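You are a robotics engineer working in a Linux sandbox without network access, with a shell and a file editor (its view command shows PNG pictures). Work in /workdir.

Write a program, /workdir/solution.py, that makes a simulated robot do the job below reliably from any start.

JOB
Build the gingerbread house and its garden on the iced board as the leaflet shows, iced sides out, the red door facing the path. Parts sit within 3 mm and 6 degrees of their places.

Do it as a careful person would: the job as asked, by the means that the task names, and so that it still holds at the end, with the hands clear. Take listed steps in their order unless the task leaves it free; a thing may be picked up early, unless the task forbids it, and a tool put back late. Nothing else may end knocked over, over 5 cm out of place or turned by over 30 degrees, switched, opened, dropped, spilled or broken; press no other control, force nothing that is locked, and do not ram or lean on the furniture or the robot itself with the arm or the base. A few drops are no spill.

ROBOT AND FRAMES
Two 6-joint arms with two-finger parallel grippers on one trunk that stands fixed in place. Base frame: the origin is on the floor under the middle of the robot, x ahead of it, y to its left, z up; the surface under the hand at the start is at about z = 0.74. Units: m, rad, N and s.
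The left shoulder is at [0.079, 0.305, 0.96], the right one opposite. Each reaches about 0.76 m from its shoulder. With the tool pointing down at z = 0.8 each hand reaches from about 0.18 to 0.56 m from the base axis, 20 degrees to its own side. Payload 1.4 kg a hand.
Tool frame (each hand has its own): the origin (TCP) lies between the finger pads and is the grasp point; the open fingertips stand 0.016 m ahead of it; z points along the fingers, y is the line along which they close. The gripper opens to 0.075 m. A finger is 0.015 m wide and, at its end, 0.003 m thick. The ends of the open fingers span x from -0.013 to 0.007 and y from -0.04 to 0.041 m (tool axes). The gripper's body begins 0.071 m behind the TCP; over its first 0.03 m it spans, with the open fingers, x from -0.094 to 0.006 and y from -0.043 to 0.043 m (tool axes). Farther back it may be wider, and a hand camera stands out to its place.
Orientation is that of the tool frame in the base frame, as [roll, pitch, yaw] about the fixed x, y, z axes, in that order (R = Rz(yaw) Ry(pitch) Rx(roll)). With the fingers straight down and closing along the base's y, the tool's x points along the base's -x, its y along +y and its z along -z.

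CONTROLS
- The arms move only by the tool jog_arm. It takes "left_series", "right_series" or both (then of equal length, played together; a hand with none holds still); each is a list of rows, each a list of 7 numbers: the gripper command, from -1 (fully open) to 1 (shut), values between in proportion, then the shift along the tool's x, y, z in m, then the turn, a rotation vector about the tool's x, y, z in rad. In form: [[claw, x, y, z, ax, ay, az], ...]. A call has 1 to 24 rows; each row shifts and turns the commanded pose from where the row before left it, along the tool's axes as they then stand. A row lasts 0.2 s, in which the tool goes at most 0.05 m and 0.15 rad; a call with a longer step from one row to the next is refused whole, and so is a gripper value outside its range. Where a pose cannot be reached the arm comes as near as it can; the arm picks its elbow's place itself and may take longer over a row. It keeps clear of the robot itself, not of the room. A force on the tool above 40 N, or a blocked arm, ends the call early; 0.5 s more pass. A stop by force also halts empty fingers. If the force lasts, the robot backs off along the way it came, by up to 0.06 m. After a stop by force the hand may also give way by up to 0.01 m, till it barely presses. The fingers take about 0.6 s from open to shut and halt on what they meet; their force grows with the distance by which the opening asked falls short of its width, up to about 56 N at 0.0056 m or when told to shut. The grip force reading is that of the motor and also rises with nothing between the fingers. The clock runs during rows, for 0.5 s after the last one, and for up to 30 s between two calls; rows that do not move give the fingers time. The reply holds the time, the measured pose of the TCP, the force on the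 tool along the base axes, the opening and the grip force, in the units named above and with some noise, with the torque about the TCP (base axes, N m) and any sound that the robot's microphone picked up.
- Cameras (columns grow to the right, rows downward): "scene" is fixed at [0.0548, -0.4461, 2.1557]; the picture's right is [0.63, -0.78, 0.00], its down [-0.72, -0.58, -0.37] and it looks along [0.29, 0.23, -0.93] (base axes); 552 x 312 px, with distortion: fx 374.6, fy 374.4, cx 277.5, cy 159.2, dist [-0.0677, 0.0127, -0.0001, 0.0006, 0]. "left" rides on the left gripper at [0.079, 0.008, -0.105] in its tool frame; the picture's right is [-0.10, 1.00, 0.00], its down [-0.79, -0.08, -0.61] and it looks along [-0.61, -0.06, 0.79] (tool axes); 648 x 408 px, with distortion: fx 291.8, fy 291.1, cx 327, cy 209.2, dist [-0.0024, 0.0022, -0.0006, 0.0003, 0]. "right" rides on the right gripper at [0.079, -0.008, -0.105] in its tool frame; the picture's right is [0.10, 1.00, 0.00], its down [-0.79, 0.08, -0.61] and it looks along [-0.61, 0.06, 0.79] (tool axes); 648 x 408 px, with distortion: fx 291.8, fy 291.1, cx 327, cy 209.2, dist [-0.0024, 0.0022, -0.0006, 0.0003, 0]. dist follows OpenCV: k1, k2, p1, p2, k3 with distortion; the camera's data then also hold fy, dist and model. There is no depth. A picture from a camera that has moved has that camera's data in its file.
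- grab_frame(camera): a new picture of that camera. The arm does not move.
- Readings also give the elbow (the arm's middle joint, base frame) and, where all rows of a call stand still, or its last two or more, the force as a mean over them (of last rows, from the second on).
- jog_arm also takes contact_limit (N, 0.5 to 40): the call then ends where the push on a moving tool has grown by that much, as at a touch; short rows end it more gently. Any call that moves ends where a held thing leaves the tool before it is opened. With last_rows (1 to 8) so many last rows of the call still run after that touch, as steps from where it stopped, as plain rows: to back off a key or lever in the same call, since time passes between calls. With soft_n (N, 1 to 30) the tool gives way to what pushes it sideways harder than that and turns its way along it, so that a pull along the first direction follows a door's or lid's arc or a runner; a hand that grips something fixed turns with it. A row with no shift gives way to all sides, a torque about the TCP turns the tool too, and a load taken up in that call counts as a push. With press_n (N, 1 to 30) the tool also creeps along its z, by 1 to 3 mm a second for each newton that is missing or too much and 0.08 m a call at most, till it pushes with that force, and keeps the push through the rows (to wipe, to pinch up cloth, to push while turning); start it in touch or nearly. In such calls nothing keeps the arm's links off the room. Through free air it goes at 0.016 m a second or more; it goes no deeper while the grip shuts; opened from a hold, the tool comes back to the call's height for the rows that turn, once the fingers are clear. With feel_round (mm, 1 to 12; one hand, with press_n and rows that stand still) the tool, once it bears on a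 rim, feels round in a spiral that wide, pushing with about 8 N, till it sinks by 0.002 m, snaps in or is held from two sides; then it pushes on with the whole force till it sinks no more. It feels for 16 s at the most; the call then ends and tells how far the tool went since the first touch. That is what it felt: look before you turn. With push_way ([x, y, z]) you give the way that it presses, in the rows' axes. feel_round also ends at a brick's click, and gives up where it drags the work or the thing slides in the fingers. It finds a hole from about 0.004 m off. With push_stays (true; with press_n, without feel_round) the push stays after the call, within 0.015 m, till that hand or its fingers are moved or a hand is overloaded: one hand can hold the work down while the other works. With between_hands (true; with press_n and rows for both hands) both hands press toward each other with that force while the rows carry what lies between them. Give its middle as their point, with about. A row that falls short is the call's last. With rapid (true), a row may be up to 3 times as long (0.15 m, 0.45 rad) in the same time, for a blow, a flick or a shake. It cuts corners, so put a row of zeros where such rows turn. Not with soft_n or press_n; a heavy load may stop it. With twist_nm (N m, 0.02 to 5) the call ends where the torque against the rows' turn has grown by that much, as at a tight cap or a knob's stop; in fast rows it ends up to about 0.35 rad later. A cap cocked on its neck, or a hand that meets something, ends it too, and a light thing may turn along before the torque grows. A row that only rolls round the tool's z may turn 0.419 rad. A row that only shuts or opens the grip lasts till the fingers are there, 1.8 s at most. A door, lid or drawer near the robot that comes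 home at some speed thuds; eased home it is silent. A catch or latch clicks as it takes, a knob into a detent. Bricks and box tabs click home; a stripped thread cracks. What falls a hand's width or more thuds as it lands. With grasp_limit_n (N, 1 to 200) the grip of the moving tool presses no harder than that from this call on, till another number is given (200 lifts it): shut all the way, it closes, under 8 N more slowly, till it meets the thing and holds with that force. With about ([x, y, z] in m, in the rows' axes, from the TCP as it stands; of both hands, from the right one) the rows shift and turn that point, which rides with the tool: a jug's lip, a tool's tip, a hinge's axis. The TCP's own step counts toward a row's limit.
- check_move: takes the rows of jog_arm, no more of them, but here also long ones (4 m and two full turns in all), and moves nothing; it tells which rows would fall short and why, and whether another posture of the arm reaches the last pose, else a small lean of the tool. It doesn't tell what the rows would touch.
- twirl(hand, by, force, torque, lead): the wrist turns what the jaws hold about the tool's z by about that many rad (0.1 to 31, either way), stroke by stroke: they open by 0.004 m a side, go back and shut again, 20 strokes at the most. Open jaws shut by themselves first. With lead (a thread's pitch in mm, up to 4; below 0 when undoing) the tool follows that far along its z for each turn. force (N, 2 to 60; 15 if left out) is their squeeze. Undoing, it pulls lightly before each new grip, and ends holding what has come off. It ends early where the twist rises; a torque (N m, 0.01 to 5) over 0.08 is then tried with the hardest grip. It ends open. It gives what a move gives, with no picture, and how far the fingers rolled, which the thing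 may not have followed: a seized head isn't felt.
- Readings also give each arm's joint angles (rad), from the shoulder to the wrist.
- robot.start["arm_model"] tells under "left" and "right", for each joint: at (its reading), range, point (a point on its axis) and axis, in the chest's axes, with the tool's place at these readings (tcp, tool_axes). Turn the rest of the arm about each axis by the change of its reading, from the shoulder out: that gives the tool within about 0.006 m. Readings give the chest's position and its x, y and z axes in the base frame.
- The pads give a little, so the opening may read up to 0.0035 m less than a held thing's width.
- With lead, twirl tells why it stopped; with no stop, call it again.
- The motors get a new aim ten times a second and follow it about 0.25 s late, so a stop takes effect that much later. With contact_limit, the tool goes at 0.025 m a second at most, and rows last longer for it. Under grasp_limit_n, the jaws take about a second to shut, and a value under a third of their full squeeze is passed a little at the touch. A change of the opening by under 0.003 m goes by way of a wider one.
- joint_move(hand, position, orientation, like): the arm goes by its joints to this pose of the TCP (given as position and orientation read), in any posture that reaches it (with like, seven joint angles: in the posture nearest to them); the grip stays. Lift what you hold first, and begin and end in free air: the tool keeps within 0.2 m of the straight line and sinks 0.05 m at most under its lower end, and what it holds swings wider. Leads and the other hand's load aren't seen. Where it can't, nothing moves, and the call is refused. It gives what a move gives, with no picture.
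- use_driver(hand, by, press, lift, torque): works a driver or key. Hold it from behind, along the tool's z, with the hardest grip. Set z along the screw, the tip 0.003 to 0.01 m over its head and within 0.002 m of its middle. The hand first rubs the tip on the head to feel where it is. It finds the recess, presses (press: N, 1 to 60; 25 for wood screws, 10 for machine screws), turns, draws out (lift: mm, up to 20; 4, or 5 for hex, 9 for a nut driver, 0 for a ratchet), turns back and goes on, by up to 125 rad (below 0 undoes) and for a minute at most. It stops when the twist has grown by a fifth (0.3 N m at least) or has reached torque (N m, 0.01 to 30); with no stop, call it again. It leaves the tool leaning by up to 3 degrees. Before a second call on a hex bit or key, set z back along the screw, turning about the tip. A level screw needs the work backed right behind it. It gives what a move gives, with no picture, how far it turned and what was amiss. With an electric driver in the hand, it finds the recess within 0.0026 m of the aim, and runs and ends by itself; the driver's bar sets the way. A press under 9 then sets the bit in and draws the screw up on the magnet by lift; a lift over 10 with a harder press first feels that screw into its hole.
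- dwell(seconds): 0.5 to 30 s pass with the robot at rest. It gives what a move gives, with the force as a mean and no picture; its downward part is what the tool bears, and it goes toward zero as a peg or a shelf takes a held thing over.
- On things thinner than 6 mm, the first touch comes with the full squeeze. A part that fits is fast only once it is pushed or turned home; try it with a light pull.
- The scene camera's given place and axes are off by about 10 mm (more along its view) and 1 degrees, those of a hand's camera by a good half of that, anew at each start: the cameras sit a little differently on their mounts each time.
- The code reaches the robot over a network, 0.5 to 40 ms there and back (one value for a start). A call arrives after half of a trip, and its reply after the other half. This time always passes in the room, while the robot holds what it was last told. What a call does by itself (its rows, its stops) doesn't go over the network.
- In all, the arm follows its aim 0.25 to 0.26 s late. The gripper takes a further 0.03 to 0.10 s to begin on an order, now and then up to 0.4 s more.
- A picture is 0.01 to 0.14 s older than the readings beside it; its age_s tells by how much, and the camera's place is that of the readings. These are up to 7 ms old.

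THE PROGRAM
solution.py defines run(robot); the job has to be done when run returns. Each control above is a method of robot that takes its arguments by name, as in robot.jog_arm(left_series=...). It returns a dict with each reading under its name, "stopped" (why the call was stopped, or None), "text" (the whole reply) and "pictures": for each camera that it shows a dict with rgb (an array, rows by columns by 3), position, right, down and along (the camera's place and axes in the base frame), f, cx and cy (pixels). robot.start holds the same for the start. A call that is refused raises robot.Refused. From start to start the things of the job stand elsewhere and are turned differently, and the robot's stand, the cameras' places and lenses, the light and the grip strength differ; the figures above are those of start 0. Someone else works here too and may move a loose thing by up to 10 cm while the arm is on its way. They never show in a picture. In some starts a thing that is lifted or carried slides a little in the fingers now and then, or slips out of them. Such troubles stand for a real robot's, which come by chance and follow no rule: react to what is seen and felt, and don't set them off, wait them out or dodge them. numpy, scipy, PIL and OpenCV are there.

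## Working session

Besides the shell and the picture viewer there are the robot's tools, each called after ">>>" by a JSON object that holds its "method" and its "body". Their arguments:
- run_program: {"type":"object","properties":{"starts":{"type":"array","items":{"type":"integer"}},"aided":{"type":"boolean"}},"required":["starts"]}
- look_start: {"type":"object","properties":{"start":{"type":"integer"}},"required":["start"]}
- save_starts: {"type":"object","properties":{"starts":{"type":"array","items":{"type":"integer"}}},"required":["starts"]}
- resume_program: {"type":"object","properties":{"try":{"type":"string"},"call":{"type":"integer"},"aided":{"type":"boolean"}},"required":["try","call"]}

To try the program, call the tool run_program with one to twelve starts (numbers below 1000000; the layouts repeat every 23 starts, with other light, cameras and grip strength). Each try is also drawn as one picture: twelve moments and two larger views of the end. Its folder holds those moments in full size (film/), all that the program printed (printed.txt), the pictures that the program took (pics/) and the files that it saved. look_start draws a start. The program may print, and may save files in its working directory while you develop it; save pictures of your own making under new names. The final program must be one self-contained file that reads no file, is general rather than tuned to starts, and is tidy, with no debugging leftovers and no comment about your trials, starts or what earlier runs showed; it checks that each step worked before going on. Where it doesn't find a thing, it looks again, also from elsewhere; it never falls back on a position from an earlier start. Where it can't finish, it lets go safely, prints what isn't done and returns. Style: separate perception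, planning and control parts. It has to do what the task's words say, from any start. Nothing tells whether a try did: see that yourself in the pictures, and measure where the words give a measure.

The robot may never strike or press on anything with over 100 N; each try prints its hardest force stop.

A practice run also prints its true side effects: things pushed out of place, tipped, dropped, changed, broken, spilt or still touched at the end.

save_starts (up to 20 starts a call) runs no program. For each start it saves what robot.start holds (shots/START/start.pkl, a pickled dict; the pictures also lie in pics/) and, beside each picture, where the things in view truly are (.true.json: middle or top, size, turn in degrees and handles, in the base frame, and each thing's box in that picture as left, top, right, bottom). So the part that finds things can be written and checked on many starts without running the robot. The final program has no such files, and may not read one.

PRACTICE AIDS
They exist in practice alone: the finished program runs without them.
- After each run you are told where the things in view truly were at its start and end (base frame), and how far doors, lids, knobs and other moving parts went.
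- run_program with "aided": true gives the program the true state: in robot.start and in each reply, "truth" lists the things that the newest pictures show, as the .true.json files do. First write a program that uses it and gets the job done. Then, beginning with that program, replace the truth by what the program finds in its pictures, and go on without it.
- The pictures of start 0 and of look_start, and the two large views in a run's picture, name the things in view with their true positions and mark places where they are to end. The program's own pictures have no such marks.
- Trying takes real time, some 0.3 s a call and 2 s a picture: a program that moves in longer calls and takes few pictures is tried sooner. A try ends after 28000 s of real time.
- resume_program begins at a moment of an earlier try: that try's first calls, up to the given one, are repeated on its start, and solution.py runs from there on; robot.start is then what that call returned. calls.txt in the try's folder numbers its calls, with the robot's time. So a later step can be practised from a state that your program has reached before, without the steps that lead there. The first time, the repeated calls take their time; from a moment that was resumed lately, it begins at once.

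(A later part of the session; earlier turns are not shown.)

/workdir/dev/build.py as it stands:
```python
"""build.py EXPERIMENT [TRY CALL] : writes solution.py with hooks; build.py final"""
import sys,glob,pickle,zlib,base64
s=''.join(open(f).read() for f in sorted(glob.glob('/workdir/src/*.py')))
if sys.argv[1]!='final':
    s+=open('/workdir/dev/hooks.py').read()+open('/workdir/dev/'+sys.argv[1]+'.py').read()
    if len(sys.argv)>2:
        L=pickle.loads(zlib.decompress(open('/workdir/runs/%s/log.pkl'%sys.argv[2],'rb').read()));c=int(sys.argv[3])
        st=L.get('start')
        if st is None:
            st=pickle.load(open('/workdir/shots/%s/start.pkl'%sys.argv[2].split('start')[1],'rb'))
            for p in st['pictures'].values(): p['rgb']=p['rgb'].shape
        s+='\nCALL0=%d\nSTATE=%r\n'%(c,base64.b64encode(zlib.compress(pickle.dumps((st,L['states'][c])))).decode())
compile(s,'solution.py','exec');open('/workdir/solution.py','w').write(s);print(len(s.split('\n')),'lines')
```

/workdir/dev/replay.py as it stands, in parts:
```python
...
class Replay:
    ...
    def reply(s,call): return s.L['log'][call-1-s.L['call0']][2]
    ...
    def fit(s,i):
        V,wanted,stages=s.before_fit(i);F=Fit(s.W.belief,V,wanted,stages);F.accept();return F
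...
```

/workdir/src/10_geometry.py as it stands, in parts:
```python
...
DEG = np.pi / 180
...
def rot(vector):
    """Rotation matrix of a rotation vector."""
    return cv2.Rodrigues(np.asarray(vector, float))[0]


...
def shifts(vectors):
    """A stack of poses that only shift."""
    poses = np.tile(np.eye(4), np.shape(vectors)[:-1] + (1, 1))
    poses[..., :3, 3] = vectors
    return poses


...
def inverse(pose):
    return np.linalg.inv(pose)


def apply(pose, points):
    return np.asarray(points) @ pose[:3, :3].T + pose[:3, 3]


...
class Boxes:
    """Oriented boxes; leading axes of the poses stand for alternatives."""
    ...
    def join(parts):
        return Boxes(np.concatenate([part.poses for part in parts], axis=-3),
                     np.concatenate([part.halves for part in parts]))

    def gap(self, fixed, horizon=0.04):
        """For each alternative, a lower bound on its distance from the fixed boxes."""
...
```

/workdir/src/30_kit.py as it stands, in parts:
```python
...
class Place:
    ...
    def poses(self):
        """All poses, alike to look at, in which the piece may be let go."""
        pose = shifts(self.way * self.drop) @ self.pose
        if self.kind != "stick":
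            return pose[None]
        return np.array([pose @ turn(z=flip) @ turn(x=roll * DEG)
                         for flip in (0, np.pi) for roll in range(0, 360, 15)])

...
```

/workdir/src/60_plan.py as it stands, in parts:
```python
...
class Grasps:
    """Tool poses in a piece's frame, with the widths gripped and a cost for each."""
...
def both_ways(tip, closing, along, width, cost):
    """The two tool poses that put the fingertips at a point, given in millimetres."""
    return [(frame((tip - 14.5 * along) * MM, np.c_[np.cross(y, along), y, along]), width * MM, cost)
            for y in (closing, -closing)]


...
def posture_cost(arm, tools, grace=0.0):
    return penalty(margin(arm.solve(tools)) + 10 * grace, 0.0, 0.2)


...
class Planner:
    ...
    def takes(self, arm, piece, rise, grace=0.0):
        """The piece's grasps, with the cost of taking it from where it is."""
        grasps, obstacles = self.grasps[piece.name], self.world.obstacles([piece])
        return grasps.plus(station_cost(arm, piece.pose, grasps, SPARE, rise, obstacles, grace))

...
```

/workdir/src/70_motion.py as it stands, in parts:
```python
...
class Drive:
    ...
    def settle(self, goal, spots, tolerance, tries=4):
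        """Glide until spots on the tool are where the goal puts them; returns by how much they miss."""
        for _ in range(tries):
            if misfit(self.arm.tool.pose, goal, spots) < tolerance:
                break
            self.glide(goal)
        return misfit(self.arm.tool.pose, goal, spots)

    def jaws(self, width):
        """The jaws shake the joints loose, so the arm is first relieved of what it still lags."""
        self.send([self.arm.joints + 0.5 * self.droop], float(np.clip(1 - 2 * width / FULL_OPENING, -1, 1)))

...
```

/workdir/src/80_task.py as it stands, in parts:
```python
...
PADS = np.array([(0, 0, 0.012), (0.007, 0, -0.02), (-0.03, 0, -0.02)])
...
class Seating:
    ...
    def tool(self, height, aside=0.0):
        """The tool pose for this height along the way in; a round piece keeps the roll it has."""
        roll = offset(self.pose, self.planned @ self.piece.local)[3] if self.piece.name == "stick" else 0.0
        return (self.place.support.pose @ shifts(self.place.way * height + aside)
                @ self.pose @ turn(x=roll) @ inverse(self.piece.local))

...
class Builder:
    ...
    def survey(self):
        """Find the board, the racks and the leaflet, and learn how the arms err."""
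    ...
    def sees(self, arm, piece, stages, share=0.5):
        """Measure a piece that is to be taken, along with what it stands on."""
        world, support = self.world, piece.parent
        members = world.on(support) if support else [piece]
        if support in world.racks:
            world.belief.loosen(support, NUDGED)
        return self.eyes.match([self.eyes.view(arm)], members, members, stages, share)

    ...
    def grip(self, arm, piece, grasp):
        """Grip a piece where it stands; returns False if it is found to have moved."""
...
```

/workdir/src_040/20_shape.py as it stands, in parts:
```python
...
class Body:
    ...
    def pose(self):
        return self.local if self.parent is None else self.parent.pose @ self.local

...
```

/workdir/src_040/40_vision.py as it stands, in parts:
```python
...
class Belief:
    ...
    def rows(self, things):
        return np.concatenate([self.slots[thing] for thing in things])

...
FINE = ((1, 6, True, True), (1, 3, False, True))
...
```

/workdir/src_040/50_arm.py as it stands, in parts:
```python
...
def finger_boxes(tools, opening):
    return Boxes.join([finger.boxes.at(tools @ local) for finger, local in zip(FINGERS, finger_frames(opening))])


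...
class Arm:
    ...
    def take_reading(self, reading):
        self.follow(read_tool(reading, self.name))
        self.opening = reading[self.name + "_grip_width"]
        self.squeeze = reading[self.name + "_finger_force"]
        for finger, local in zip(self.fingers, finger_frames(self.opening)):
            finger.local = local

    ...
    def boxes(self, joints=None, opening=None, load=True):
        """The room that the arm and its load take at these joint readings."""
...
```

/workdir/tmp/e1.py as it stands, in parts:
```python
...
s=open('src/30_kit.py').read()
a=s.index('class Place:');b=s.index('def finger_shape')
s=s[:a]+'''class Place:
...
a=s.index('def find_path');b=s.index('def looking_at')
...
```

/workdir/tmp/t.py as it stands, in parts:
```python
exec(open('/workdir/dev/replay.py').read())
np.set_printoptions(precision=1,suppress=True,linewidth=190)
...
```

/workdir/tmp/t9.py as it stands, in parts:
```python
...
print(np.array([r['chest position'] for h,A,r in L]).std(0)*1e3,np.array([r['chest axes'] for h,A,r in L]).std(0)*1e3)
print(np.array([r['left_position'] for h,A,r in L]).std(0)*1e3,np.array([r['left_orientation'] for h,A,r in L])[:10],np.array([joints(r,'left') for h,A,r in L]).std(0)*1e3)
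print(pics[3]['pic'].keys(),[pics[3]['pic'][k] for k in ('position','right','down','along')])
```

>>> {"method": "run_program", "body": {"starts": [23,34,26,47,50]}}

```text
start 23: the program ran to its end; ended at 166 s after 119 calls; force stops 0; side effects: gb front broken; picture: runs/042_start23/film.png
truly, at the start (base frame, m): gingerbread door gable middle [0.61, 0.251, 0.806], turned -103.0 degrees; gingerbread window gable middle [0.579, 0.113, 0.806], turned -103.0 degrees; gingerbread side wall middle [0.504, 0.275, 0.775], turned -103.0 degrees; gingerbread side wall middle [0.473, 0.136, 0.775], turned -103.0 degrees; gingerbread roof panel middle [0.557, 0.263, 0.79], turned -103.0 degrees; gingerbread roof panel middle [0.526, 0.124, 0.79], turned -103.0 degrees; peppermint stick middle [0.432, -0.462, 0.771], turned -14.0 degrees; tall gingerbread tree middle [0.403, -0.374, 0.791], turned -104.0 degrees; small gingerbread tree middle [0.385, -0.446, 0.781], turned -104.0 degrees; gingerbread fence middle [0.351, -0.359, 0.769], turned -104.0 degrees; gingerbread fence middle [0.332, -0.434, 0.769], turned -104.0 degrees; candy cane middle [0.316, -0.497, 0.784], turned -104.0 degrees; candy cane middle [0.366, -0.52, 0.784], turned -104.0 degrees; garden piece rack middle [0.382, -0.449, 0.755], turned -104.0 degrees; iced house board middle [0.505, -0.15, 0.753], turned -90.0 degrees; wall panel rack middle [0.541, 0.194, 0.749], turned -103.0 degrees
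truly, at the end (base frame, m): gingerbread door gable middle [-7.744, -0.302, -59.952], turned -103.0 degrees; gingerbread window gable middle [0.579, 0.111, 0.806], turned -103.0 degrees; gingerbread side wall middle [0.504, 0.275, 0.775], turned -103.0 degrees; gingerbread side wall middle [0.473, 0.136, 0.775], turned -103.0 degrees; gingerbread roof panel middle [0.557, 0.263, 0.79], turned -103.0 degrees; gingerbread roof panel middle [0.526, 0.124, 0.79], turned -103.0 degrees; peppermint stick middle [0.432, -0.462, 0.771], turned -14.0 degrees; tall gingerbread tree middle [0.403, -0.374, 0.791], turned -104.0 degrees; small gingerbread tree middle [0.385, -0.446, 0.781], turned -104.0 degrees; gingerbread fence middle [0.351, -0.359, 0.769], turned -104.0 degrees; gingerbread fence middle [0.332, -0.434, 0.769], turned -104.0 degrees; candy cane middle [0.316, -0.497, 0.784], turned -104.0 degrees; candy cane middle [0.366, -0.52, 0.784], turned -104.0 degrees; wall panel rack middle [0.541, 0.193, 0.749], turned -103.0 degrees; iced house board middle [0.505, -0.15, 0.753], turned -90.0 degrees; garden piece rack middle [0.382, -0.449, 0.755], turned -104.0 degrees
  !! call 24 STOPPED stopped in row 1 (left hand): the held thing left the tool; the commanded pose is now the measured one
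  !! call 24 heard: crash
Trying ask 0 2:0.1/0.0X
Trying ask 62 7:7.2/7.1 7:3.9/4.8 8:9.9/10.0 8:11.0/10.7 9:10.9/10.7 10:6.9/6.9 11:14.7/14.7 12:15.0/14.8 14:14.4/14.5 16:12.3/12.4 20:16.9/16.5
== call 119 t=166 real=123 end; pictures 11
MISSING ['back gable', 'front gable', 'left wall', 'right wall', 'left roof', 'right roof', 'ridge', 'left cane', 'right cane', 'left tree', 'right tr

start 34: the program ran to its end; ended at 107 s after 69 calls; force stops 0; side effects: gb front broken; gb back broken; picture: runs/042_start34/film.png
truly, at the start (base frame, m): gingerbread door gable middle [0.551, 0.471, 0.806], turned -89.0 degrees; gingerbread window gable middle [0.553, 0.329, 0.806], turned -89.0 degrees; gingerbread side wall middle [0.443, 0.47, 0.775], turned -89.0 degrees; gingerbread side wall middle [0.445, 0.328, 0.775], turned -89.0 degrees; gingerbread roof panel middle [0.497, 0.47, 0.79], turned -89.0 degrees; gingerbread roof panel middle [0.499, 0.328, 0.79], turned -89.0 degrees; peppermint stick middle [0.545, -0.267, 0.771], turned 9.0 degrees; tall gingerbread tree middle [0.483, -0.198, 0.791], turned -81.0 degrees; small gingerbread tree middle [0.495, -0.271, 0.781], turned -81.0 degrees; gingerbread fence middle [0.429, -0.205, 0.769], turned -81.0 degrees; candy cane middle [0.453, -0.346, 0.784], turned -81.0 degrees; candy cane middle [0.508, -0.347, 0.784], turned -81.0 degrees; garden piece rack middle [0.494, -0.275, 0.755], turned -81.0 degrees; wall panel rack middle [0.498, 0.399, 0.749], turned -89.0 degrees
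truly, at the end (base frame, m): gingerbread door gable middle [-7.75, -0.1, -59.952], turned -89.0 degrees; gingerbread window gable middle [-7.75, 0.9, -59.952], turned -89.0 degrees; gingerbread side wall middle [0.443, 0.47, 0.775], turned -89.0 degrees; gingerbread side wall middle [0.445, 0.328, 0.775], turned -89.0 degrees; gingerbread roof panel middle [0.497, 0.47, 0.79], turned -89.0 degrees; gingerbread roof panel middle [0.499, 0.328, 0.79], turned -89.0 degrees; peppermint stick middle [0.545, -0.267, 0.771], turned 9.0 degrees; tall gingerbread tree middle [0.483, -0.198, 0.791], turned -81.0 degrees; small gingerbread tree middle [0.495, -0.271, 0.781], turned -81.0 degrees; gingerbread fence middle [0.429, -0.205, 0.769], turned -81.0 degrees; gingerbread fence middle [0.442, -0.282, 0.769], turned -81.0 degrees; candy cane middle [0.453, -0.346, 0.784], turned -81.0 degrees; candy cane middle [0.508, -0.347, 0.784], turned -81.0 degrees; wall panel rack middle [0.498, 0.399, 0.749], turned -89.0 degrees; iced house board middle [0.505, 0.05, 0.753], turned -90.0 degrees; garden piece rack middle [0.494, -0.275, 0.755], turned -81.0 degrees
  !! call 35 STOPPED stopped in row 1 (left hand): the held thing left the tool; the commanded pose is now the measured one
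  !! call 35 heard: crash
Trying ask 0 2:6.3/5.8 3:4.3/3.8 4:0.1/0.1X
  !! call 62 STOPPED stopped in row 1 (left hand): the held thing left the tool; the commanded pose is now the measured one
  !! call 62 heard: crash
Trying ask 62 3:4.3/4.2 4:0.1/0.1X
== call 69 t=107 real=77 end; pictures 12
MISSING ['back gable', 'front gable', 'left wall', 'right wall', 'left roof', 'right roof', 'ridge', 'left cane', 'right cane', 'left tree', 'right tr

start 26: the program ran to its end; ended at 234 s after 178 calls; force stops 0; side effects: none; picture: runs/042_start26/film.png
truly, at the start (base frame, m): gingerbread door gable middle [0.532, 0.385, 0.806], turned -108.0 degrees; gingerbread window gable middle [0.487, 0.25, 0.806], turned -108.0 degrees; gingerbread side wall middle [0.43, 0.419, 0.775], turned -108.0 degrees; gingerbread side wall middle [0.385, 0.284, 0.775], turned -108.0 degrees; gingerbread roof panel middle [0.481, 0.402, 0.79], turned -108.0 degrees; gingerbread roof panel middle [0.436, 0.267, 0.79], turned -108.0 degrees; peppermint stick middle [0.619, -0.291, 0.771], turned 17.0 degrees; tall gingerbread tree middle [0.548, -0.232, 0.791], turned -73.0 degrees; small gingerbread tree middle [0.57, -0.302, 0.781], turned -73.0 degrees; gingerbread fence middle [0.496, -0.246, 0.769], turned -73.0 degrees; gingerbread fence middle [0.519, -0.32, 0.769], turned -73.0 degrees; candy cane middle [0.538, -0.382, 0.784], turned -73.0 degrees; candy cane middle [0.593, -0.376, 0.784], turned -73.0 degrees; wall panel rack middle [0.459, 0.334, 0.749], turned -108.0 degrees; garden piece rack middle [0.569, -0.307, 0.755], turned -73.0 degrees
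truly, at the end (base frame, m): gingerbread door gable middle [0.532, 0.384, 0.806], turned -108.0 degrees; gingerbread window gable middle [0.487, 0.25, 0.806], turned -108.0 degrees; gingerbread side wall middle [0.43, 0.419, 0.775], turned -108.0 degrees; gingerbread side wall middle [0.385, 0.284, 0.775], turned -108.0 degrees; gingerbread roof panel middle [0.481, 0.402, 0.79], turned -108.0 degrees; gingerbread roof panel middle [0.436, 0.267, 0.79], turned -108.0 degrees; peppermint stick middle [0.619, -0.291, 0.771], turned 17.0 degrees; tall gingerbread tree middle [0.548, -0.232, 0.791], turned -73.0 degrees; small gingerbread tree middle [0.57, -0.302, 0.781], turned -73.0 degrees; gingerbread fence middle [0.496, -0.246, 0.769], turned -73.0 degrees; gingerbread fence middle [0.519, -0.32, 0.769], turned -73.0 degrees; candy cane middle [0.538, -0.382, 0.784], turned -73.0 degrees; candy cane middle [0.593, -0.376, 0.784], turned -73.0 degrees; wall panel rack middle [0.459, 0.334, 0.749], turned -108.0 degrees; iced house board middle [0.555, 0.0, 0.753], turned -90.0 degrees
Trying ask 0 7:5.4/5.1 7:9.2/9.1 8:7.3/7.2 8:6.8/7.1 9:11.7/11.3 10:13.5/13.6 11:13.0/13.2 12:13.9/13.4 14:13.1/14.0 16:13.4/14.1 20:17.0/15.9
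Trying ask 62 7:9.3/8.8 7:7.0/7.1 8:7.0/7.0 8:6.7/7.1 9:11.6/10.8 10:13.2/13.7 11:14.0/14.1 12:13.3/13.4 14:13.4/13.7 16:10.6/10.8 20:16.6/16.4
== call 178 t=234 real=151 end; pictures 10
MISSING ['back gable', 'front gable', 'left wall', 'right wall', 'left roof', 'right roof', 'ridge', 'left cane', 'right cane', 'left tree', 'right tr

start 47: the program ran to its end; ended at 244 s after 183 calls; force stops 0; side effects: none; picture: runs/042_start47/film.png
truly, at the start (base frame, m): gingerbread door gable middle [0.607, 0.392, 0.806], turned -76.0 degrees; gingerbread window gable middle [0.642, 0.254, 0.806], turned -76.0 degrees; gingerbread side wall middle [0.502, 0.365, 0.775], turned -76.0 degrees; gingerbread side wall middle [0.537, 0.228, 0.775], turned -76.0 degrees; gingerbread roof panel middle [0.554, 0.379, 0.79], turned -76.0 degrees; gingerbread roof panel middle [0.59, 0.241, 0.79], turned -76.0 degrees; peppermint stick middle [0.582, -0.381, 0.771], turned 4.0 degrees; tall gingerbread tree middle [0.527, -0.306, 0.791], turned -86.0 degrees; small gingerbread tree middle [0.532, -0.38, 0.781], turned -86.0 degrees; gingerbread fence middle [0.473, -0.308, 0.769], turned -86.0 degrees; gingerbread fence middle [0.478, -0.385, 0.769], turned -86.0 degrees; candy cane middle [0.482, -0.45, 0.784], turned -86.0 degrees; candy cane middle [0.537, -0.457, 0.784], turned -86.0 degrees; wall panel rack middle [0.572, 0.31, 0.749], turned -76.0 degrees; garden piece rack middle [0.53, -0.384, 0.755], turned -86.0 degrees
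truly, at the end (base frame, m): gingerbread door gable middle [0.607, 0.392, 0.806], turned -76.0 degrees; gingerbread window gable middle [0.642, 0.254, 0.806], turned -76.0 degrees; gingerbread side wall middle [0.537, 0.228, 0.775], turned -76.0 degrees; gingerbread roof panel middle [0.554, 0.379, 0.79], turned -76.0 degrees; gingerbread roof panel middle [0.59, 0.241, 0.79], turned -76.0 degrees; peppermint stick middle [0.582, -0.381, 0.771], turned 4.0 degrees; tall gingerbread tree middle [0.527, -0.306, 0.791], turned -86.0 degrees; small gingerbread tree middle [0.532, -0.38, 0.781], turned -86.0 degrees; gingerbread fence middle [0.473, -0.308, 0.769], turned -86.0 degrees; gingerbread fence middle [0.478, -0.385, 0.769], turned -86.0 degrees; candy cane middle [0.482, -0.45, 0.784], turned -86.0 degrees; candy cane middle [0.537, -0.457, 0.784], turned -86.0 degrees; wall panel rack middle [0.572, 0.31, 0.749], turned -76.0 degrees; iced house board middle [0.505, -0.05, 0.753], turned -90.0 degrees
Trying ask 0 7:8.6/8.6 7:6.2/6.6 8:10.6/10.7 8:10.1/10.1 9:12.6/11.8 10:12.2/11.9 11:11.6/12.2 12:9.3/9.0 14:12.0/11.8 16:14.8/14.7 20:19.0/18.9
Trying ask 62 7:7.6/8.6 7:7.3/8.1 8:11.5/11.3 8:6.5/6.6 9:11.9/11.5 10:12.0/12.5 11:12.4/12.1 12:11.8/11.7 14:12.0/11.5 16:14.5/14.9 20:18.9/18.9
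== call 183 t=244 real=162 end; pictures 10
MISSING ['back gable', 'front gable', 'left wall', 'right wall', 'left roof', 'right roof', 'ridge', 'left cane', 'right cane', 'left tree', 'right tr

start 50: the program ran to its end; ended at 173 s after 131 calls; force stops 0; side effects: gb front broken; picture: runs/042_start50/film.png
truly, at the start (base frame, m): gingerbread door gable middle [0.609, 0.23, 0.806], turned -96.0 degrees; gingerbread window gable middle [0.594, 0.089, 0.806], turned -96.0 degrees; gingerbread side wall middle [0.502, 0.242, 0.775], turned -96.0 degrees; gingerbread side wall middle [0.486, 0.1, 0.775], turned -96.0 degrees; gingerbread roof panel middle [0.556, 0.236, 0.79], turned -96.0 degrees; gingerbread roof panel middle [0.54, 0.094, 0.79], turned -96.0 degrees; peppermint stick middle [0.418, -0.443, 0.771], turned 21.0 degrees; tall gingerbread tree middle [0.343, -0.388, 0.791], turned -69.0 degrees; small gingerbread tree middle [0.37, -0.457, 0.781], turned -69.0 degrees; gingerbread fence middle [0.292, -0.406, 0.769], turned -69.0 degrees; gingerbread fence middle [0.321, -0.479, 0.769], turned -69.0 degrees; candy cane middle [0.344, -0.539, 0.784], turned -69.0 degrees; candy cane middle [0.398, -0.529, 0.784], turned -69.0 degrees; garden piece rack middle [0.37, -0.462, 0.755], turned -69.0 degrees; iced house board middle [0.505, -0.15, 0.753], turned -90.0 degrees; wall panel rack middle [0.548, 0.165, 0.749], turned -96.0 degrees
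truly, at the end (base frame, m): gingerbread door gable middle [-7.75, -0.3, -59.952], turned -96.0 degrees; gingerbread window gable middle [0.594, 0.088, 0.806], turned -96.0 degrees; gingerbread side wall middle [0.486, 0.1, 0.775], turned -96.0 degrees; gingerbread roof panel middle [0.556, 0.236, 0.79], turned -96.0 degrees; gingerbread roof panel middle [0.54, 0.094, 0.79], turned -96.0 degrees; peppermint stick middle [0.418, -0.443, 0.771], turned 21.0 degrees; small gingerbread tree middle [0.37, -0.457, 0.781], turned -69.0 degrees; gingerbread fence middle [0.321, -0.479, 0.769], turned -69.0 degrees; candy cane middle [0.398, -0.529, 0.784], turned -69.0 degrees; wall panel rack middle [0.548, 0.165, 0.749], turned -96.0 degrees; iced house board middle [0.505, -0.15, 0.753], turned -90.0 degrees; garden piece rack middle [0.37, -0.462, 0.755], turned -69.0 degrees; gingerbread leaflet middle [0.793, -0.264, 0.873], turned -91.0 degrees
  !! call 39 STOPPED stopped in row 1 (left hand): the held thing left the tool; the commanded pose is now the measured one
  !! call 39 heard: crash
Trying ask 0 2:6.8/6.6 3:4.2/4.1 4:5.2/5.1 5:0.1/0.1X
Trying ask 62 7:9.3/9.5 7:7.1/7.9 8:21.8/7.0 8:7.3/6.9 9:13.0/12.9 10:13.0/14.1 11:13.2/13.6 12:13.8/13.5 14:14.0/13.9 16:10.2/10.5 20:16.0/15.9
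== call 131 t=173 real=126 end; pictures 11
MISSING ['back gable', 'front gable', 'left wall', 'right wall', 'left roof', 'right roof', 'ridge', 'left cane', 'right cane', 'left tree', 'right tr
```

```bash
cd /workdir; cat > tmp/w2.py <<'EOF'
import sys,pickle,zlib,glob,numpy as np
for d in sorted(glob.glob('/workdir/runs/042*')):
    L=pickle.loads(zlib.decompress(open(d+'/log.pkl','rb').read()));o=[];t=0
    for n,kw,k in L['log']:
        if n=='jog_arm' and 'grasp_limit_n' in kw and kw['left_series'][0][0]>-0.9: o.append('%s%g:%.1f/%.0f/%.1fs%s'%('S' if kw['left_series'][0][0]>0 else 'p',kw['grasp_limit_n'],k['left_grip_width']*1e3,k['left_finger_force'],k['time']-t,'X' if 'crash' in k['text'] else ''))
        t=k.get('time',t)
    print(d[-7:],' '.join(o[:8]+['..']+o[18:26]))
for d in sorted(glob.glob('/workdir/runs/041*')):
    L=pickle.loads(zlib.decompress(open(d+'/log.pkl','rb').read()));o=[]
    for n,kw,k in L['log']:
        if n!='jog_arm': continue
        key=next(a for a in kw if 'series' in a);s=key.split('_')[0];R=np.array(kw[key]);a,b=(1-R[0,0])*37.5,(1-R[-1,0])*37.5
        if a!=b and 5<b<11: o.append('%s%.1f/%.0f'%(s[0],k[s+'_grip_width']*1e3,k[s+'_finger_force']))
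    print(d[-7:],' '.join(o))
EOF
python3 tmp/w2.py
```

```text
start23 S2:47.7/0/2.2sX p3:66.6/4/1.4s p4:66.9/5/1.3s p5:66.8/5/1.3s p5:66.7/6/1.3s p6:66.7/5/1.4s p6:66.6/9/1.4s p7:66.5/7/1.8s ..
start26 S2:67.0/4/1.1s S3:66.4/7/1.9s S4:66.7/4/1.3s S5:66.0/9/1.3s S5:66.6/4/1.3s S6:66.4/9/1.3s S6:67.0/4/1.4s S7:66.8/5/1.3s .. p3:66.7/7/1.9s p4:66.7/5/1.1s p5:66.7/7/1.9s p5:66.8/4/1.3s p6:66.5/9/1.3s p6:67.0/4/1.3s p7:66.1/9/1.3s p7:66.4/7/1.9s
start34 S2:66.7/6/1.9s S3:66.5/4/1.3s S4:56.2/0/2.1sX p3:66.7/4/1.4s p4:62.0/0/2.1sX ..
start47 S2:66.6/4/1.3s S3:66.7/6/1.9s S4:67.1/2/1.3s S5:66.5/8/1.4s S5:66.8/3/1.3s S6:66.7/4/1.2s S6:66.3/4/1.1s S7:66.1/9/1.3s .. p3:66.3/6/2.0s p4:66.6/4/1.3s p5:66.5/8/1.4s p5:66.7/4/1.3s p6:66.4/7/1.6s p6:66.7/4/1.3s p7:66.5/8/1.4s p7:66.3/7/1.9s
start50 S2:66.6/7/1.9s S3:66.6/4/1.3s S4:66.7/5/1.3s S5:55.7/0/2.0sX p3:66.8/4/1.2s p4:66.6/5/1.3s p5:66.7/5/1.1s p5:66.4/6/1.2s .. p14:66.0/14/1.5s p16:66.4/10/1.3s p20:66.2/16/1.4s
start23 r6.7/6 l6.9/6 r6.8/5
start26 l6.9/5 r6.7/5 r7.2/6 r6.9/5 l7.0/4 r6.9/5 l6.8/5 r7.0/4 l6.8/5 r6.5/4 r6.8/5 l7.0/5 r6.7/5 r10.4/3 r10.4/9 l10.7/4 l9.2/54
start30 l6.9/5 r6.8/5
start34 l6.9/6 r7.0/5 l5.9/0
start39 r7.0/5 l7.0/5
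start42 r7.0/5 l6.8/6 r7.0/5 r6.9/5 l7.0/5 r6.6/4 r6.8/5 l6.8/5 r6.9/5 r10.8/3 r10.7/11 l11.1/5 r7.8/11 l7.4/8 r7.6/43 r7.8/11 l7.4/9 r7.8/10 r6.7/5 l6.8/5 r6.9/5 r6.9/5 r6.8/5
start44 l7.1/5 r7.1/5 r6.8/5 l6.8/5 r6.7/5 r6.8/5 l6.8/5 r6.8/5 r10.5/3 r10.3/8 l6.9/5 l7.1/5 r8.0/10 r7.6/9 r6.8/5
start45 l6.5/5 r7.1/5 l6.9/5 r7.1/4 l6.7/5 r7.0/5 r6.8/5 l6.7/4 r6.8/5 r10.8/3 r9.7/55 r11.0/3 r10.0/9 r7.4/9 l7.1/7 r7.9/11 r7.5/9 r6.7/5
```

```bash
cd /workdir; cat > tmp/w1.py <<'EOF'
exec(open('/workdir/dev/replay.py').read())
np.set_printoptions(precision=2)
for s in (23,34,26,47,50):
    R=Replay('042_start%d'%s);log=R.L['log']
    cs=[i+1 for i,(n,kw,k) in enumerate(log) if 'grasp_limit_n' in kw]
    firsts=[c for c in cs if c-3 not in cs and c-2 not in cs]
    for call,name in zip(firsts,('door gable','window gable')):
        i=max(k for k,f in enumerate(R.L['fits']) if f['views'][0][0]<call)
        F=R.fit(i);a=R.W.arms[0];p=next(q for q in R.W.pieces if q.name==name)
        c0=max(v[0] for v in R.L['fits'][i]['views'])
        out=[]
        for c in range(c0,call+12):
            k=R.reply(c)
            if 'left_position' in k: a.take_reading(k)
            if c in(call-1,call+3):
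                T=inverse(p.pose)@a.tool.pose
                tab=apply(inverse(T),np.array([(33.5,0,90.5)])*1e-3)[0]*1e3
                out.append('tcp %s tab(x,z) %s'%(T[:3,3]*1e3,tab[[0,2]]))
        broke=any('crash' in log[c][2]['text'] for c in range(call-1,min(call+20,len(log))))
        print(s,name[:4],'BROKE' if broke else 'ok   ','z',T[:3,2],'y',T[:3,1]*100,*out,'slope gap %.1f'%(finger_boxes(T,0.067).gap(Boxes(p.shape.boxes.poses[:3],p.shape.boxes.halves[:3]))*1e3))
EOF
python3 tmp/w1.py
```

```text
23 door BROKE z [-0.    0.87 -0.5 ] y [-100.     -0.45    0.15] tcp [-0.76 -4.4  93.22] tab(x,z) [0.19 5.16] tcp [-1.37 -4.41 93.34] tab(x,z) [0.31 5.07] slope gap 2.2
23 wind ok    z [-0.    0.86 -0.5 ] y [-100.     -0.43    0.17] tcp [-0.51 -4.15 92.04] tab(x,z) [-0.73  4.32] tcp [-0.92 -4.02 92.06] tab(x,z) [-0.64  4.11] slope gap 1.8
34 door BROKE z [-0.    0.87 -0.5 ] y [-100.      0.05    0.09] tcp [-0.45 -3.99 93.27] tab(x,z) [0.37 4.86] tcp [-0.35 -4.07 93.31] tab(x,z) [0.37 4.93] slope gap 3.0
34 wind BROKE z [ 0.    0.71 -0.71] y [-100.      0.03   -0.12] tcp [ 0.21 -3.39 92.8 ] tab(x,z) [-0.75  4.06] tcp [ 0.21 -3.48 92.8 ] tab(x,z) [-0.82  4.13] slope gap 0.9
26 door ok    z [ 0.01  0.71 -0.71] y [-100.      0.38   -0.57] tcp [-0.03 -2.65 93.37] tab(x,z) [0.2  4.13] tcp [-0.13 -2.5  93.36] tab(x,z) [0.31 4.01] slope gap 1.4
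26 wind ok    z [ 0.    0.5  -0.86] y [-100.     -0.03   -0.04] tcp [ 0.23 -2.37 96.11] tab(x,z) [0.8  6.04] tcp [ 0.23 -2.37 96.01] tab(x,z) [0.74 5.96] slope gap 2.7
47 door ok    z [-0.    0.87 -0.5 ] y [-100.     -0.08    0.18] tcp [-0.25 -3.63 91.97] tab(x,z) [-0.58  3.79] tcp [-0.15 -3.5  91.98] tab(x,z) [-0.52  3.72] slope gap 2.4
47 wind ok    z [-0.    0.87 -0.5 ] y [-100.     -0.12    0.03] tcp [ 0.07 -3.21 93.23] tab(x,z) [0.78 4.1 ] tcp [ 0.15 -3.03 93.42] tab(x,z) [1.04 4.04] slope gap 3.6
50 door BROKE z [-0.    0.87 -0.5 ] y [-100.     -0.23    0.  ] tcp [-0.24 -4.   93.66] tab(x,z) [0.78 4.98] tcp [-0.23 -3.91 93.63] tab(x,z) [0.79 4.88] slope gap 3.4
50 wind ok    z [ 0.    0.87 -0.5 ] y [-100.      0.05   -0.27] tcp [ 0.99 -3.62 94.84] tab(x,z) [2.02 5.42] tcp [ 0.58 -3.58 94.54] tab(x,z) [1.81 5.17] slope gap 3.8
```

```bash
cd /workdir; cat > tmp/w2.py <<'EOF'
import sys,pickle,zlib,glob,numpy as np,os
for d in sorted(glob.glob('/workdir/runs/04[01]*')+glob.glob('/workdir/runs/03[6-9]*')):
    if not os.path.exists(d+'/log.pkl'): continue
    L=pickle.loads(zlib.decompress(open(d+'/log.pkl','rb').read()));o=[];w={};t=0;pend=None
    for n,kw,k in L['log']:
        if n=='jog_arm':
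            key=next(a for a in kw if 'series' in a);s=key.split('_')[0];R=np.array(kw[key]);a,b=(1-R[0,0])*37.5,(1-R[-1,0])*37.5
            if pend and pend==s and a==b: o[-1]+='>%.0f'%k[s+'_finger_force'];pend=None
            if a!=b and 5<b<70 and k[s+'_finger_force']>2 and (k[s+'_finger_force']>6.5 or b>7):
                o.append('%.0f>%.1f:%.1f/%.0f(%.1fs)'%(w.get(s,0),b,k[s+'_grip_width']*1e3,k[s+'_finger_force'],k['time']-t));pend=s
            for s in('left','right'): w[s]=k[s+'_grip_width']*1e3
        t=k.get('time',t)
    if o: print(d[-11:],' '.join(o))
EOF
python3 tmp/w2.py; python3 - <<'EOF'
import pickle,zlib
L=pickle.loads(zlib.decompress(open('/workdir/runs/041_start26/log.pkl','rb').read()))
print(L['log'][478][1]);print(L['log'][478][2]['text'][:700])
EOF
```

```text
041_start23 75>66.4:66.7/4(1.1s)>0
041_start26 74>66.4:66.7/3(1.3s) 67>65.4:66.4/9(1.2s)>7 75>66.4:66.8/4(1.2s) 67>65.4:66.3/9(1.4s)>9 74>66.4:66.9/3(0.9s) 67>65.4:66.6/9(1.1s)>10 25>10.4:10.4/3(1.1s) 10>9.4:10.4/9(1.6s)>9 25>10.4:10.7/4(1.1s) 11>9.4:9.2/54(1.0s)>0
041_start30 75>66.4:67.1/5(1.1s)>0
041_start42 75>66.4:66.9/4(1.6s) 67>65.4:66.3/7(1.7s)>7 75>66.4:66.4/4(1.1s) 66>65.4:66.5/6(1.6s)>7 25>10.4:10.8/3(1.1s) 11>9.4:10.7/11(1.1s)>10 25>10.4:11.1/5(1.1s)>4 22>6.4:7.8/11(1.2s)>11 22>6.4:7.4/8(1.1s)>8 22>6.4:7.6/43(1.6s)>43 22>6.4:7.8/11(0.9s)>11 22>6.4:7.4/9(1.2s)>7 22>6.4:7.8/10(1.2s)>9
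041_start44 25>10.4:10.5/3(1.1s) 10>9.4:10.3/8(1.1s)>9 22>6.4:8.0/10(1.2s)>9 22>6.4:7.6/9(1.1s)>9
041_start45 25>10.4:10.8/3(1.2s) 11>9.4:9.7/55(1.0s)>0 25>10.4:11.0/3(1.6s)>4 11>9.4:10.0/9(1.1s)>9 22>6.4:7.4/9(1.1s)>9 22>6.4:7.1/7(1.1s)>7 22>6.4:7.9/11(1.1s)>11 22>6.4:7.5/9(1.1s)>10
{'left_series': [[0.7226666666666666, 0.00016170824004946294, 0.00036922629438707055, -0.00016554281329753118, -0.002628935572144896, -7.524991209263244e-05, -0.002074476055556443], [0.7493333333333333, 1.1102230246251565e-16, -5.551115123125783e-17, 0.0, -1.7554764676038007e-17, -6.225225314639417e-18, -8.309459530679692e-18]]}
time: 781.1
left_position: [0.3396, -0.0832, 0.9844]
left_orientation: [-3.108, 1.217, 1.869]
left_force: [-1.0, 0.7, 0.7]
left_wrist_torque: [-0.07, 0.0, -0.01]
left_grip_width: 0.0092
left_finger_force: 54.2
left_joint angles: [0.792, 0.12, 0.0, 2.14, -0.288, 1.089, -0.182]
left_elbow: [0.0972, 0.2647, 1.2202]
right_position: [0.3506, -0.1322, 0.9659]
right_orientation: [-2.785, 0.604, -1.246]
right_force: [1.9, -0.6, 0.6]
right_wrist_torque: [0.03, 0.02, 0.02]
right_grip_width: 0.0104
right_finger_force: 8.8
right_joint angles: [0.377, -0.117, 0.0, 2.073, 0.733, 1.031, -1.279]
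right_elbow: [0.0509, -0.3039, 1.2219]
left joints allow a turn about the tool's z of: [1.92, -2.269]
chest posit
```

```bash
cd /workdir; cat > dev/x5.py <<'EOF'
def main(B):
    W=B.world;B.survey();arm=W.arms[1];D=B.drives[arm];p=W.pieces[-1];rows=[]
    for pitch in (0,30):
        def G(depth):
            c=[g for s in(1,-1) for g in both_ways(depth*(rot((0,s*pitch*DEG,0))@(0,0,-1.)),np.array([0,1.,0]),rot((0,s*pitch*DEG,0))@(0,0,-1.),10.8,0)]
            return Grasps(*zip(*c))
        k=posture_cost(arm,p.pose@G(3).poses).argmin()
        def pinch(w):
            for depth in np.arange(1,12.1 if pitch==0 else 8.1,0.5):
                D.jaws(0.02);B.sees(arm,p,FINE)
                D.settle(p.pose@G(depth)[k].poses,PADS,0.0008,3)
                D.jaws(0.0084);L=inverse(arm.tool.pose)@p.pose
                z=L[2,3]-L[0,3]*L[2,0]/L[0,0]
                rows.append((pitch,z*1e3,arm.opening*1e3,arm.squeeze,L[1,3]*1e3))
            return False
        D.pinch=pinch
        with contextlib.suppress(Stuck): B.grip(arm,p,G(3)[k])
        print('pitch',pitch,' '.join('%.1f:%.1f/%.0f'%r[1:4] for r in sorted(rows) if r[0]==pitch))
VERBOSE=0
EOF
python3 dev/build.py x5
```

```text
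2824 lines
```

>>> {"method": "run_program", "body": {"starts": [23,45]}}

```text
start 23: the program ran to its end; ended at 168 s after 146 calls; force stops 0; side effects: none; picture: runs/043_start23/film.png
truly, at the start (base frame, m): gingerbread door gable middle [0.61, 0.251, 0.806], turned -103.0 degrees; gingerbread window gable middle [0.579, 0.113, 0.806], turned -103.0 degrees; gingerbread side wall middle [0.504, 0.275, 0.775], turned -103.0 degrees; gingerbread side wall middle [0.473, 0.136, 0.775], turned -103.0 degrees; gingerbread roof panel middle [0.557, 0.263, 0.79], turned -103.0 degrees; gingerbread roof panel middle [0.526, 0.124, 0.79], turned -103.0 degrees; peppermint stick middle [0.432, -0.462, 0.771], turned -14.0 degrees; tall gingerbread tree middle [0.403, -0.374, 0.791], turned -104.0 degrees; small gingerbread tree middle [0.385, -0.446, 0.781], turned -104.0 degrees; gingerbread fence middle [0.351, -0.359, 0.769], turned -104.0 degrees; gingerbread fence middle [0.332, -0.434, 0.769], turned -104.0 degrees; candy cane middle [0.316, -0.497, 0.784], turned -104.0 degrees; candy cane middle [0.366, -0.52, 0.784], turned -104.0 degrees; garden piece rack middle [0.382, -0.449, 0.755], turned -104.0 degrees; iced house board middle [0.505, -0.15, 0.753], turned -90.0 degrees; wall panel rack middle [0.541, 0.194, 0.749], turned -103.0 degrees
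truly, at the end (base frame, m): gingerbread door gable middle [0.61, 0.251, 0.806], turned -103.0 degrees; gingerbread window gable middle [0.579, 0.113, 0.806], turned -103.0 degrees; gingerbread side wall middle [0.504, 0.275, 0.775], turned -103.0 degrees; gingerbread side wall middle [0.473, 0.136, 0.775], turned -103.0 degrees; gingerbread roof panel middle [0.557, 0.263, 0.79], turned -103.0 degrees; gingerbread roof panel middle [0.526, 0.124, 0.79], turned -103.0 degrees; peppermint stick middle [0.432, -0.469, 0.771], turned -15.0 degrees; tall gingerbread tree middle [0.403, -0.382, 0.791], turned -105.0 degrees; small gingerbread tree middle [0.385, -0.453, 0.781], turned -105.0 degrees; gingerbread fence middle [0.352, -0.366, 0.769], turned -105.0 degrees; gingerbread fence middle [0.332, -0.441, 0.769], turned -105.0 degrees; candy cane middle [0.316, -0.504, 0.784], turned -105.0 degrees; candy cane middle [0.365, -0.528, 0.784], turned -105.0 degrees; garden piece rack middle [0.382, -0.457, 0.755], turned -105.0 degrees; iced house board middle [0.505, -0.15, 0.753], turned -90.0 degrees; gingerbread leaflet middle [0.795, -0.342, 0.873], turned -87.0 degrees
== call 146 t=168 real=123 end; pictures 33
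MISSING ['back gable', 'front gable', 'left wall', 'right wall', 'left roof', 'right roof', 'ridge', 'left cane', 'right cane', 'left tree', 'right tr

start 45: the program ran to its end; ended at 68 s after 36 calls; force stops 0; side effects: none; picture: runs/043_start45/film.png
truly, at the start (base frame, m): gingerbread door gable middle [0.453, 0.333, 0.806], turned -78.0 degrees; gingerbread window gable middle [0.483, 0.194, 0.806], turned -78.0 degrees; gingerbread side wall middle [0.348, 0.31, 0.775], turned -78.0 degrees; gingerbread side wall middle [0.378, 0.171, 0.775], turned -78.0 degrees; gingerbread roof panel middle [0.401, 0.322, 0.79], turned -78.0 degrees; gingerbread roof panel middle [0.431, 0.183, 0.79], turned -78.0 degrees; peppermint stick middle [0.581, -0.426, 0.771], turned -24.0 degrees; tall gingerbread tree middle [0.568, -0.334, 0.791], turned -114.0 degrees; small gingerbread tree middle [0.537, -0.402, 0.781], turned -114.0 degrees; gingerbread fence middle [0.519, -0.31, 0.769], turned -114.0 degrees; gingerbread fence middle [0.487, -0.382, 0.769], turned -114.0 degrees; candy cane middle [0.46, -0.441, 0.784], turned -114.0 degrees; candy cane middle [0.506, -0.472, 0.784], turned -114.0 degrees; wall panel rack middle [0.416, 0.252, 0.749], turned -78.0 degrees; garden piece rack middle [0.534, -0.405, 0.755], turned -114.0 degrees
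truly, at the end (base frame, m): gingerbread door gable middle [0.453, 0.333, 0.806], turned -78.0 degrees; gingerbread window gable middle [0.483, 0.194, 0.806], turned -78.0 degrees; gingerbread side wall middle [0.348, 0.31, 0.775], turned -78.0 degrees; gingerbread side wall middle [0.378, 0.171, 0.775], turned -78.0 degrees; gingerbread roof panel middle [0.401, 0.322, 0.79], turned -78.0 degrees; gingerbread roof panel middle [0.431, 0.183, 0.79], turned -78.0 degrees; peppermint stick middle [0.581, -0.426, 0.771], turned -24.0 degrees; tall gingerbread tree middle [0.568, -0.334, 0.791], turned -114.0 degrees; small gingerbread tree middle [0.537, -0.402, 0.781], turned -114.0 degrees; gingerbread fence middle [0.519, -0.31, 0.769], turned -114.0 degrees; gingerbread fence middle [0.487, -0.382, 0.769], turned -114.0 degrees; candy cane middle [0.461, -0.441, 0.784], turned -114.0 degrees; candy cane middle [0.506, -0.472, 0.784], turned -114.0 degrees; garden piece rack middle [0.534, -0.405, 0.755], turned -114.0 degrees; gingerbread leaflet middle [0.797, -0.358, 0.873], turned -88.0 degrees; iced house board middle [0.505, -0.1, 0.753], turned -90.0 degrees
== call 36 t=68 real=52 end; pictures 10
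MISSING ['back gable', 'front gable', 'left wall', 'right wall', 'left roof', 'right roof', 'ridge', 'left cane', 'right cane', 'left tree', 'right tr
```

```bash
cd /workdir; grep -h -A3 "^pitch\|Error" runs/043_*/notes.txt | cut -c1-500 | grep -v "^MISS\|^==\|REJ"
```

```text
pitch 0 2.6:9.9/28 2.9:10.3/13 3.7:10.5/13 4.2:10.0/29 4.6:9.9/31 5.1:10.1/14 6.3:10.0/29 7.2:10.3/14 7.3:10.2/13 7.5:10.2/28 7.7:10.6/10 8.3:10.0/30 8.7:10.3/14 8.7:10.3/10 9.6:10.0/31 10.4:10.2/10 11.0:10.2/14 11.1:9.6/30 11.1:10.4/11 11.6:10.4/13 11.7:10.2/13 11.9:10.3/11 12.4:9.9/29
pitch 30 
--
pitch 0 
pitch 30 
```

```bash
cd /workdir; cat > dev/x5.py <<'EOF'
def main(B):
    W=B.world;B.survey();arm=W.arms[0];D=B.drives[arm];rng=np.random.default_rng(1)
    def cmd(ask,limit):
        r=SPY.jog_arm(left_series=[[1-ask/37.5,0,0,0,0,0,0]],grasp_limit_n=limit)
        for a in W.arms: a.take_reading(r)
        D.grip=1-ask/37.5
        return r['left_grip_width']*1e3,r['left_finger_force'],'crash' in r['text']
    for p,ask,lim in ((W.pieces[0],65.4,8.5),(W.pieces[1],65.4,8.5)):
        G=B.planner.takes(arm,p,np.array([0,0,0.025]));G=G[G.widths>0.06]
        if not np.isfinite(G.costs.min()): print('Trying none');continue
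        g=G[G.costs.argmin()]
        def pinch(w):
            out=[];D.jaws(0.075)
            for k in range(24):
                x=cmd(ask,lim);out.append('%.0f'%x[1]+('X' if x[2] else ''))
                cmd(75,lim)
                if x[2]: break
                if k%4==3: B.sees(arm,p,FINE)
                D.settle(p.pose@g.poses@shifts(rng.uniform(-1,1,3)*(0.001,0.001,0.0015)),PADS,0.0005,1);D.jaws(0.075)
            cmd(75,200)
            print('Trying ask',ask,' '.join(out));return False
        D.pinch=pinch
        with contextlib.suppress(Stuck): B.grip(arm,p,g)
VERBOSE=0
EOF
python3 dev/build.py x5
```

```text
2829 lines
```

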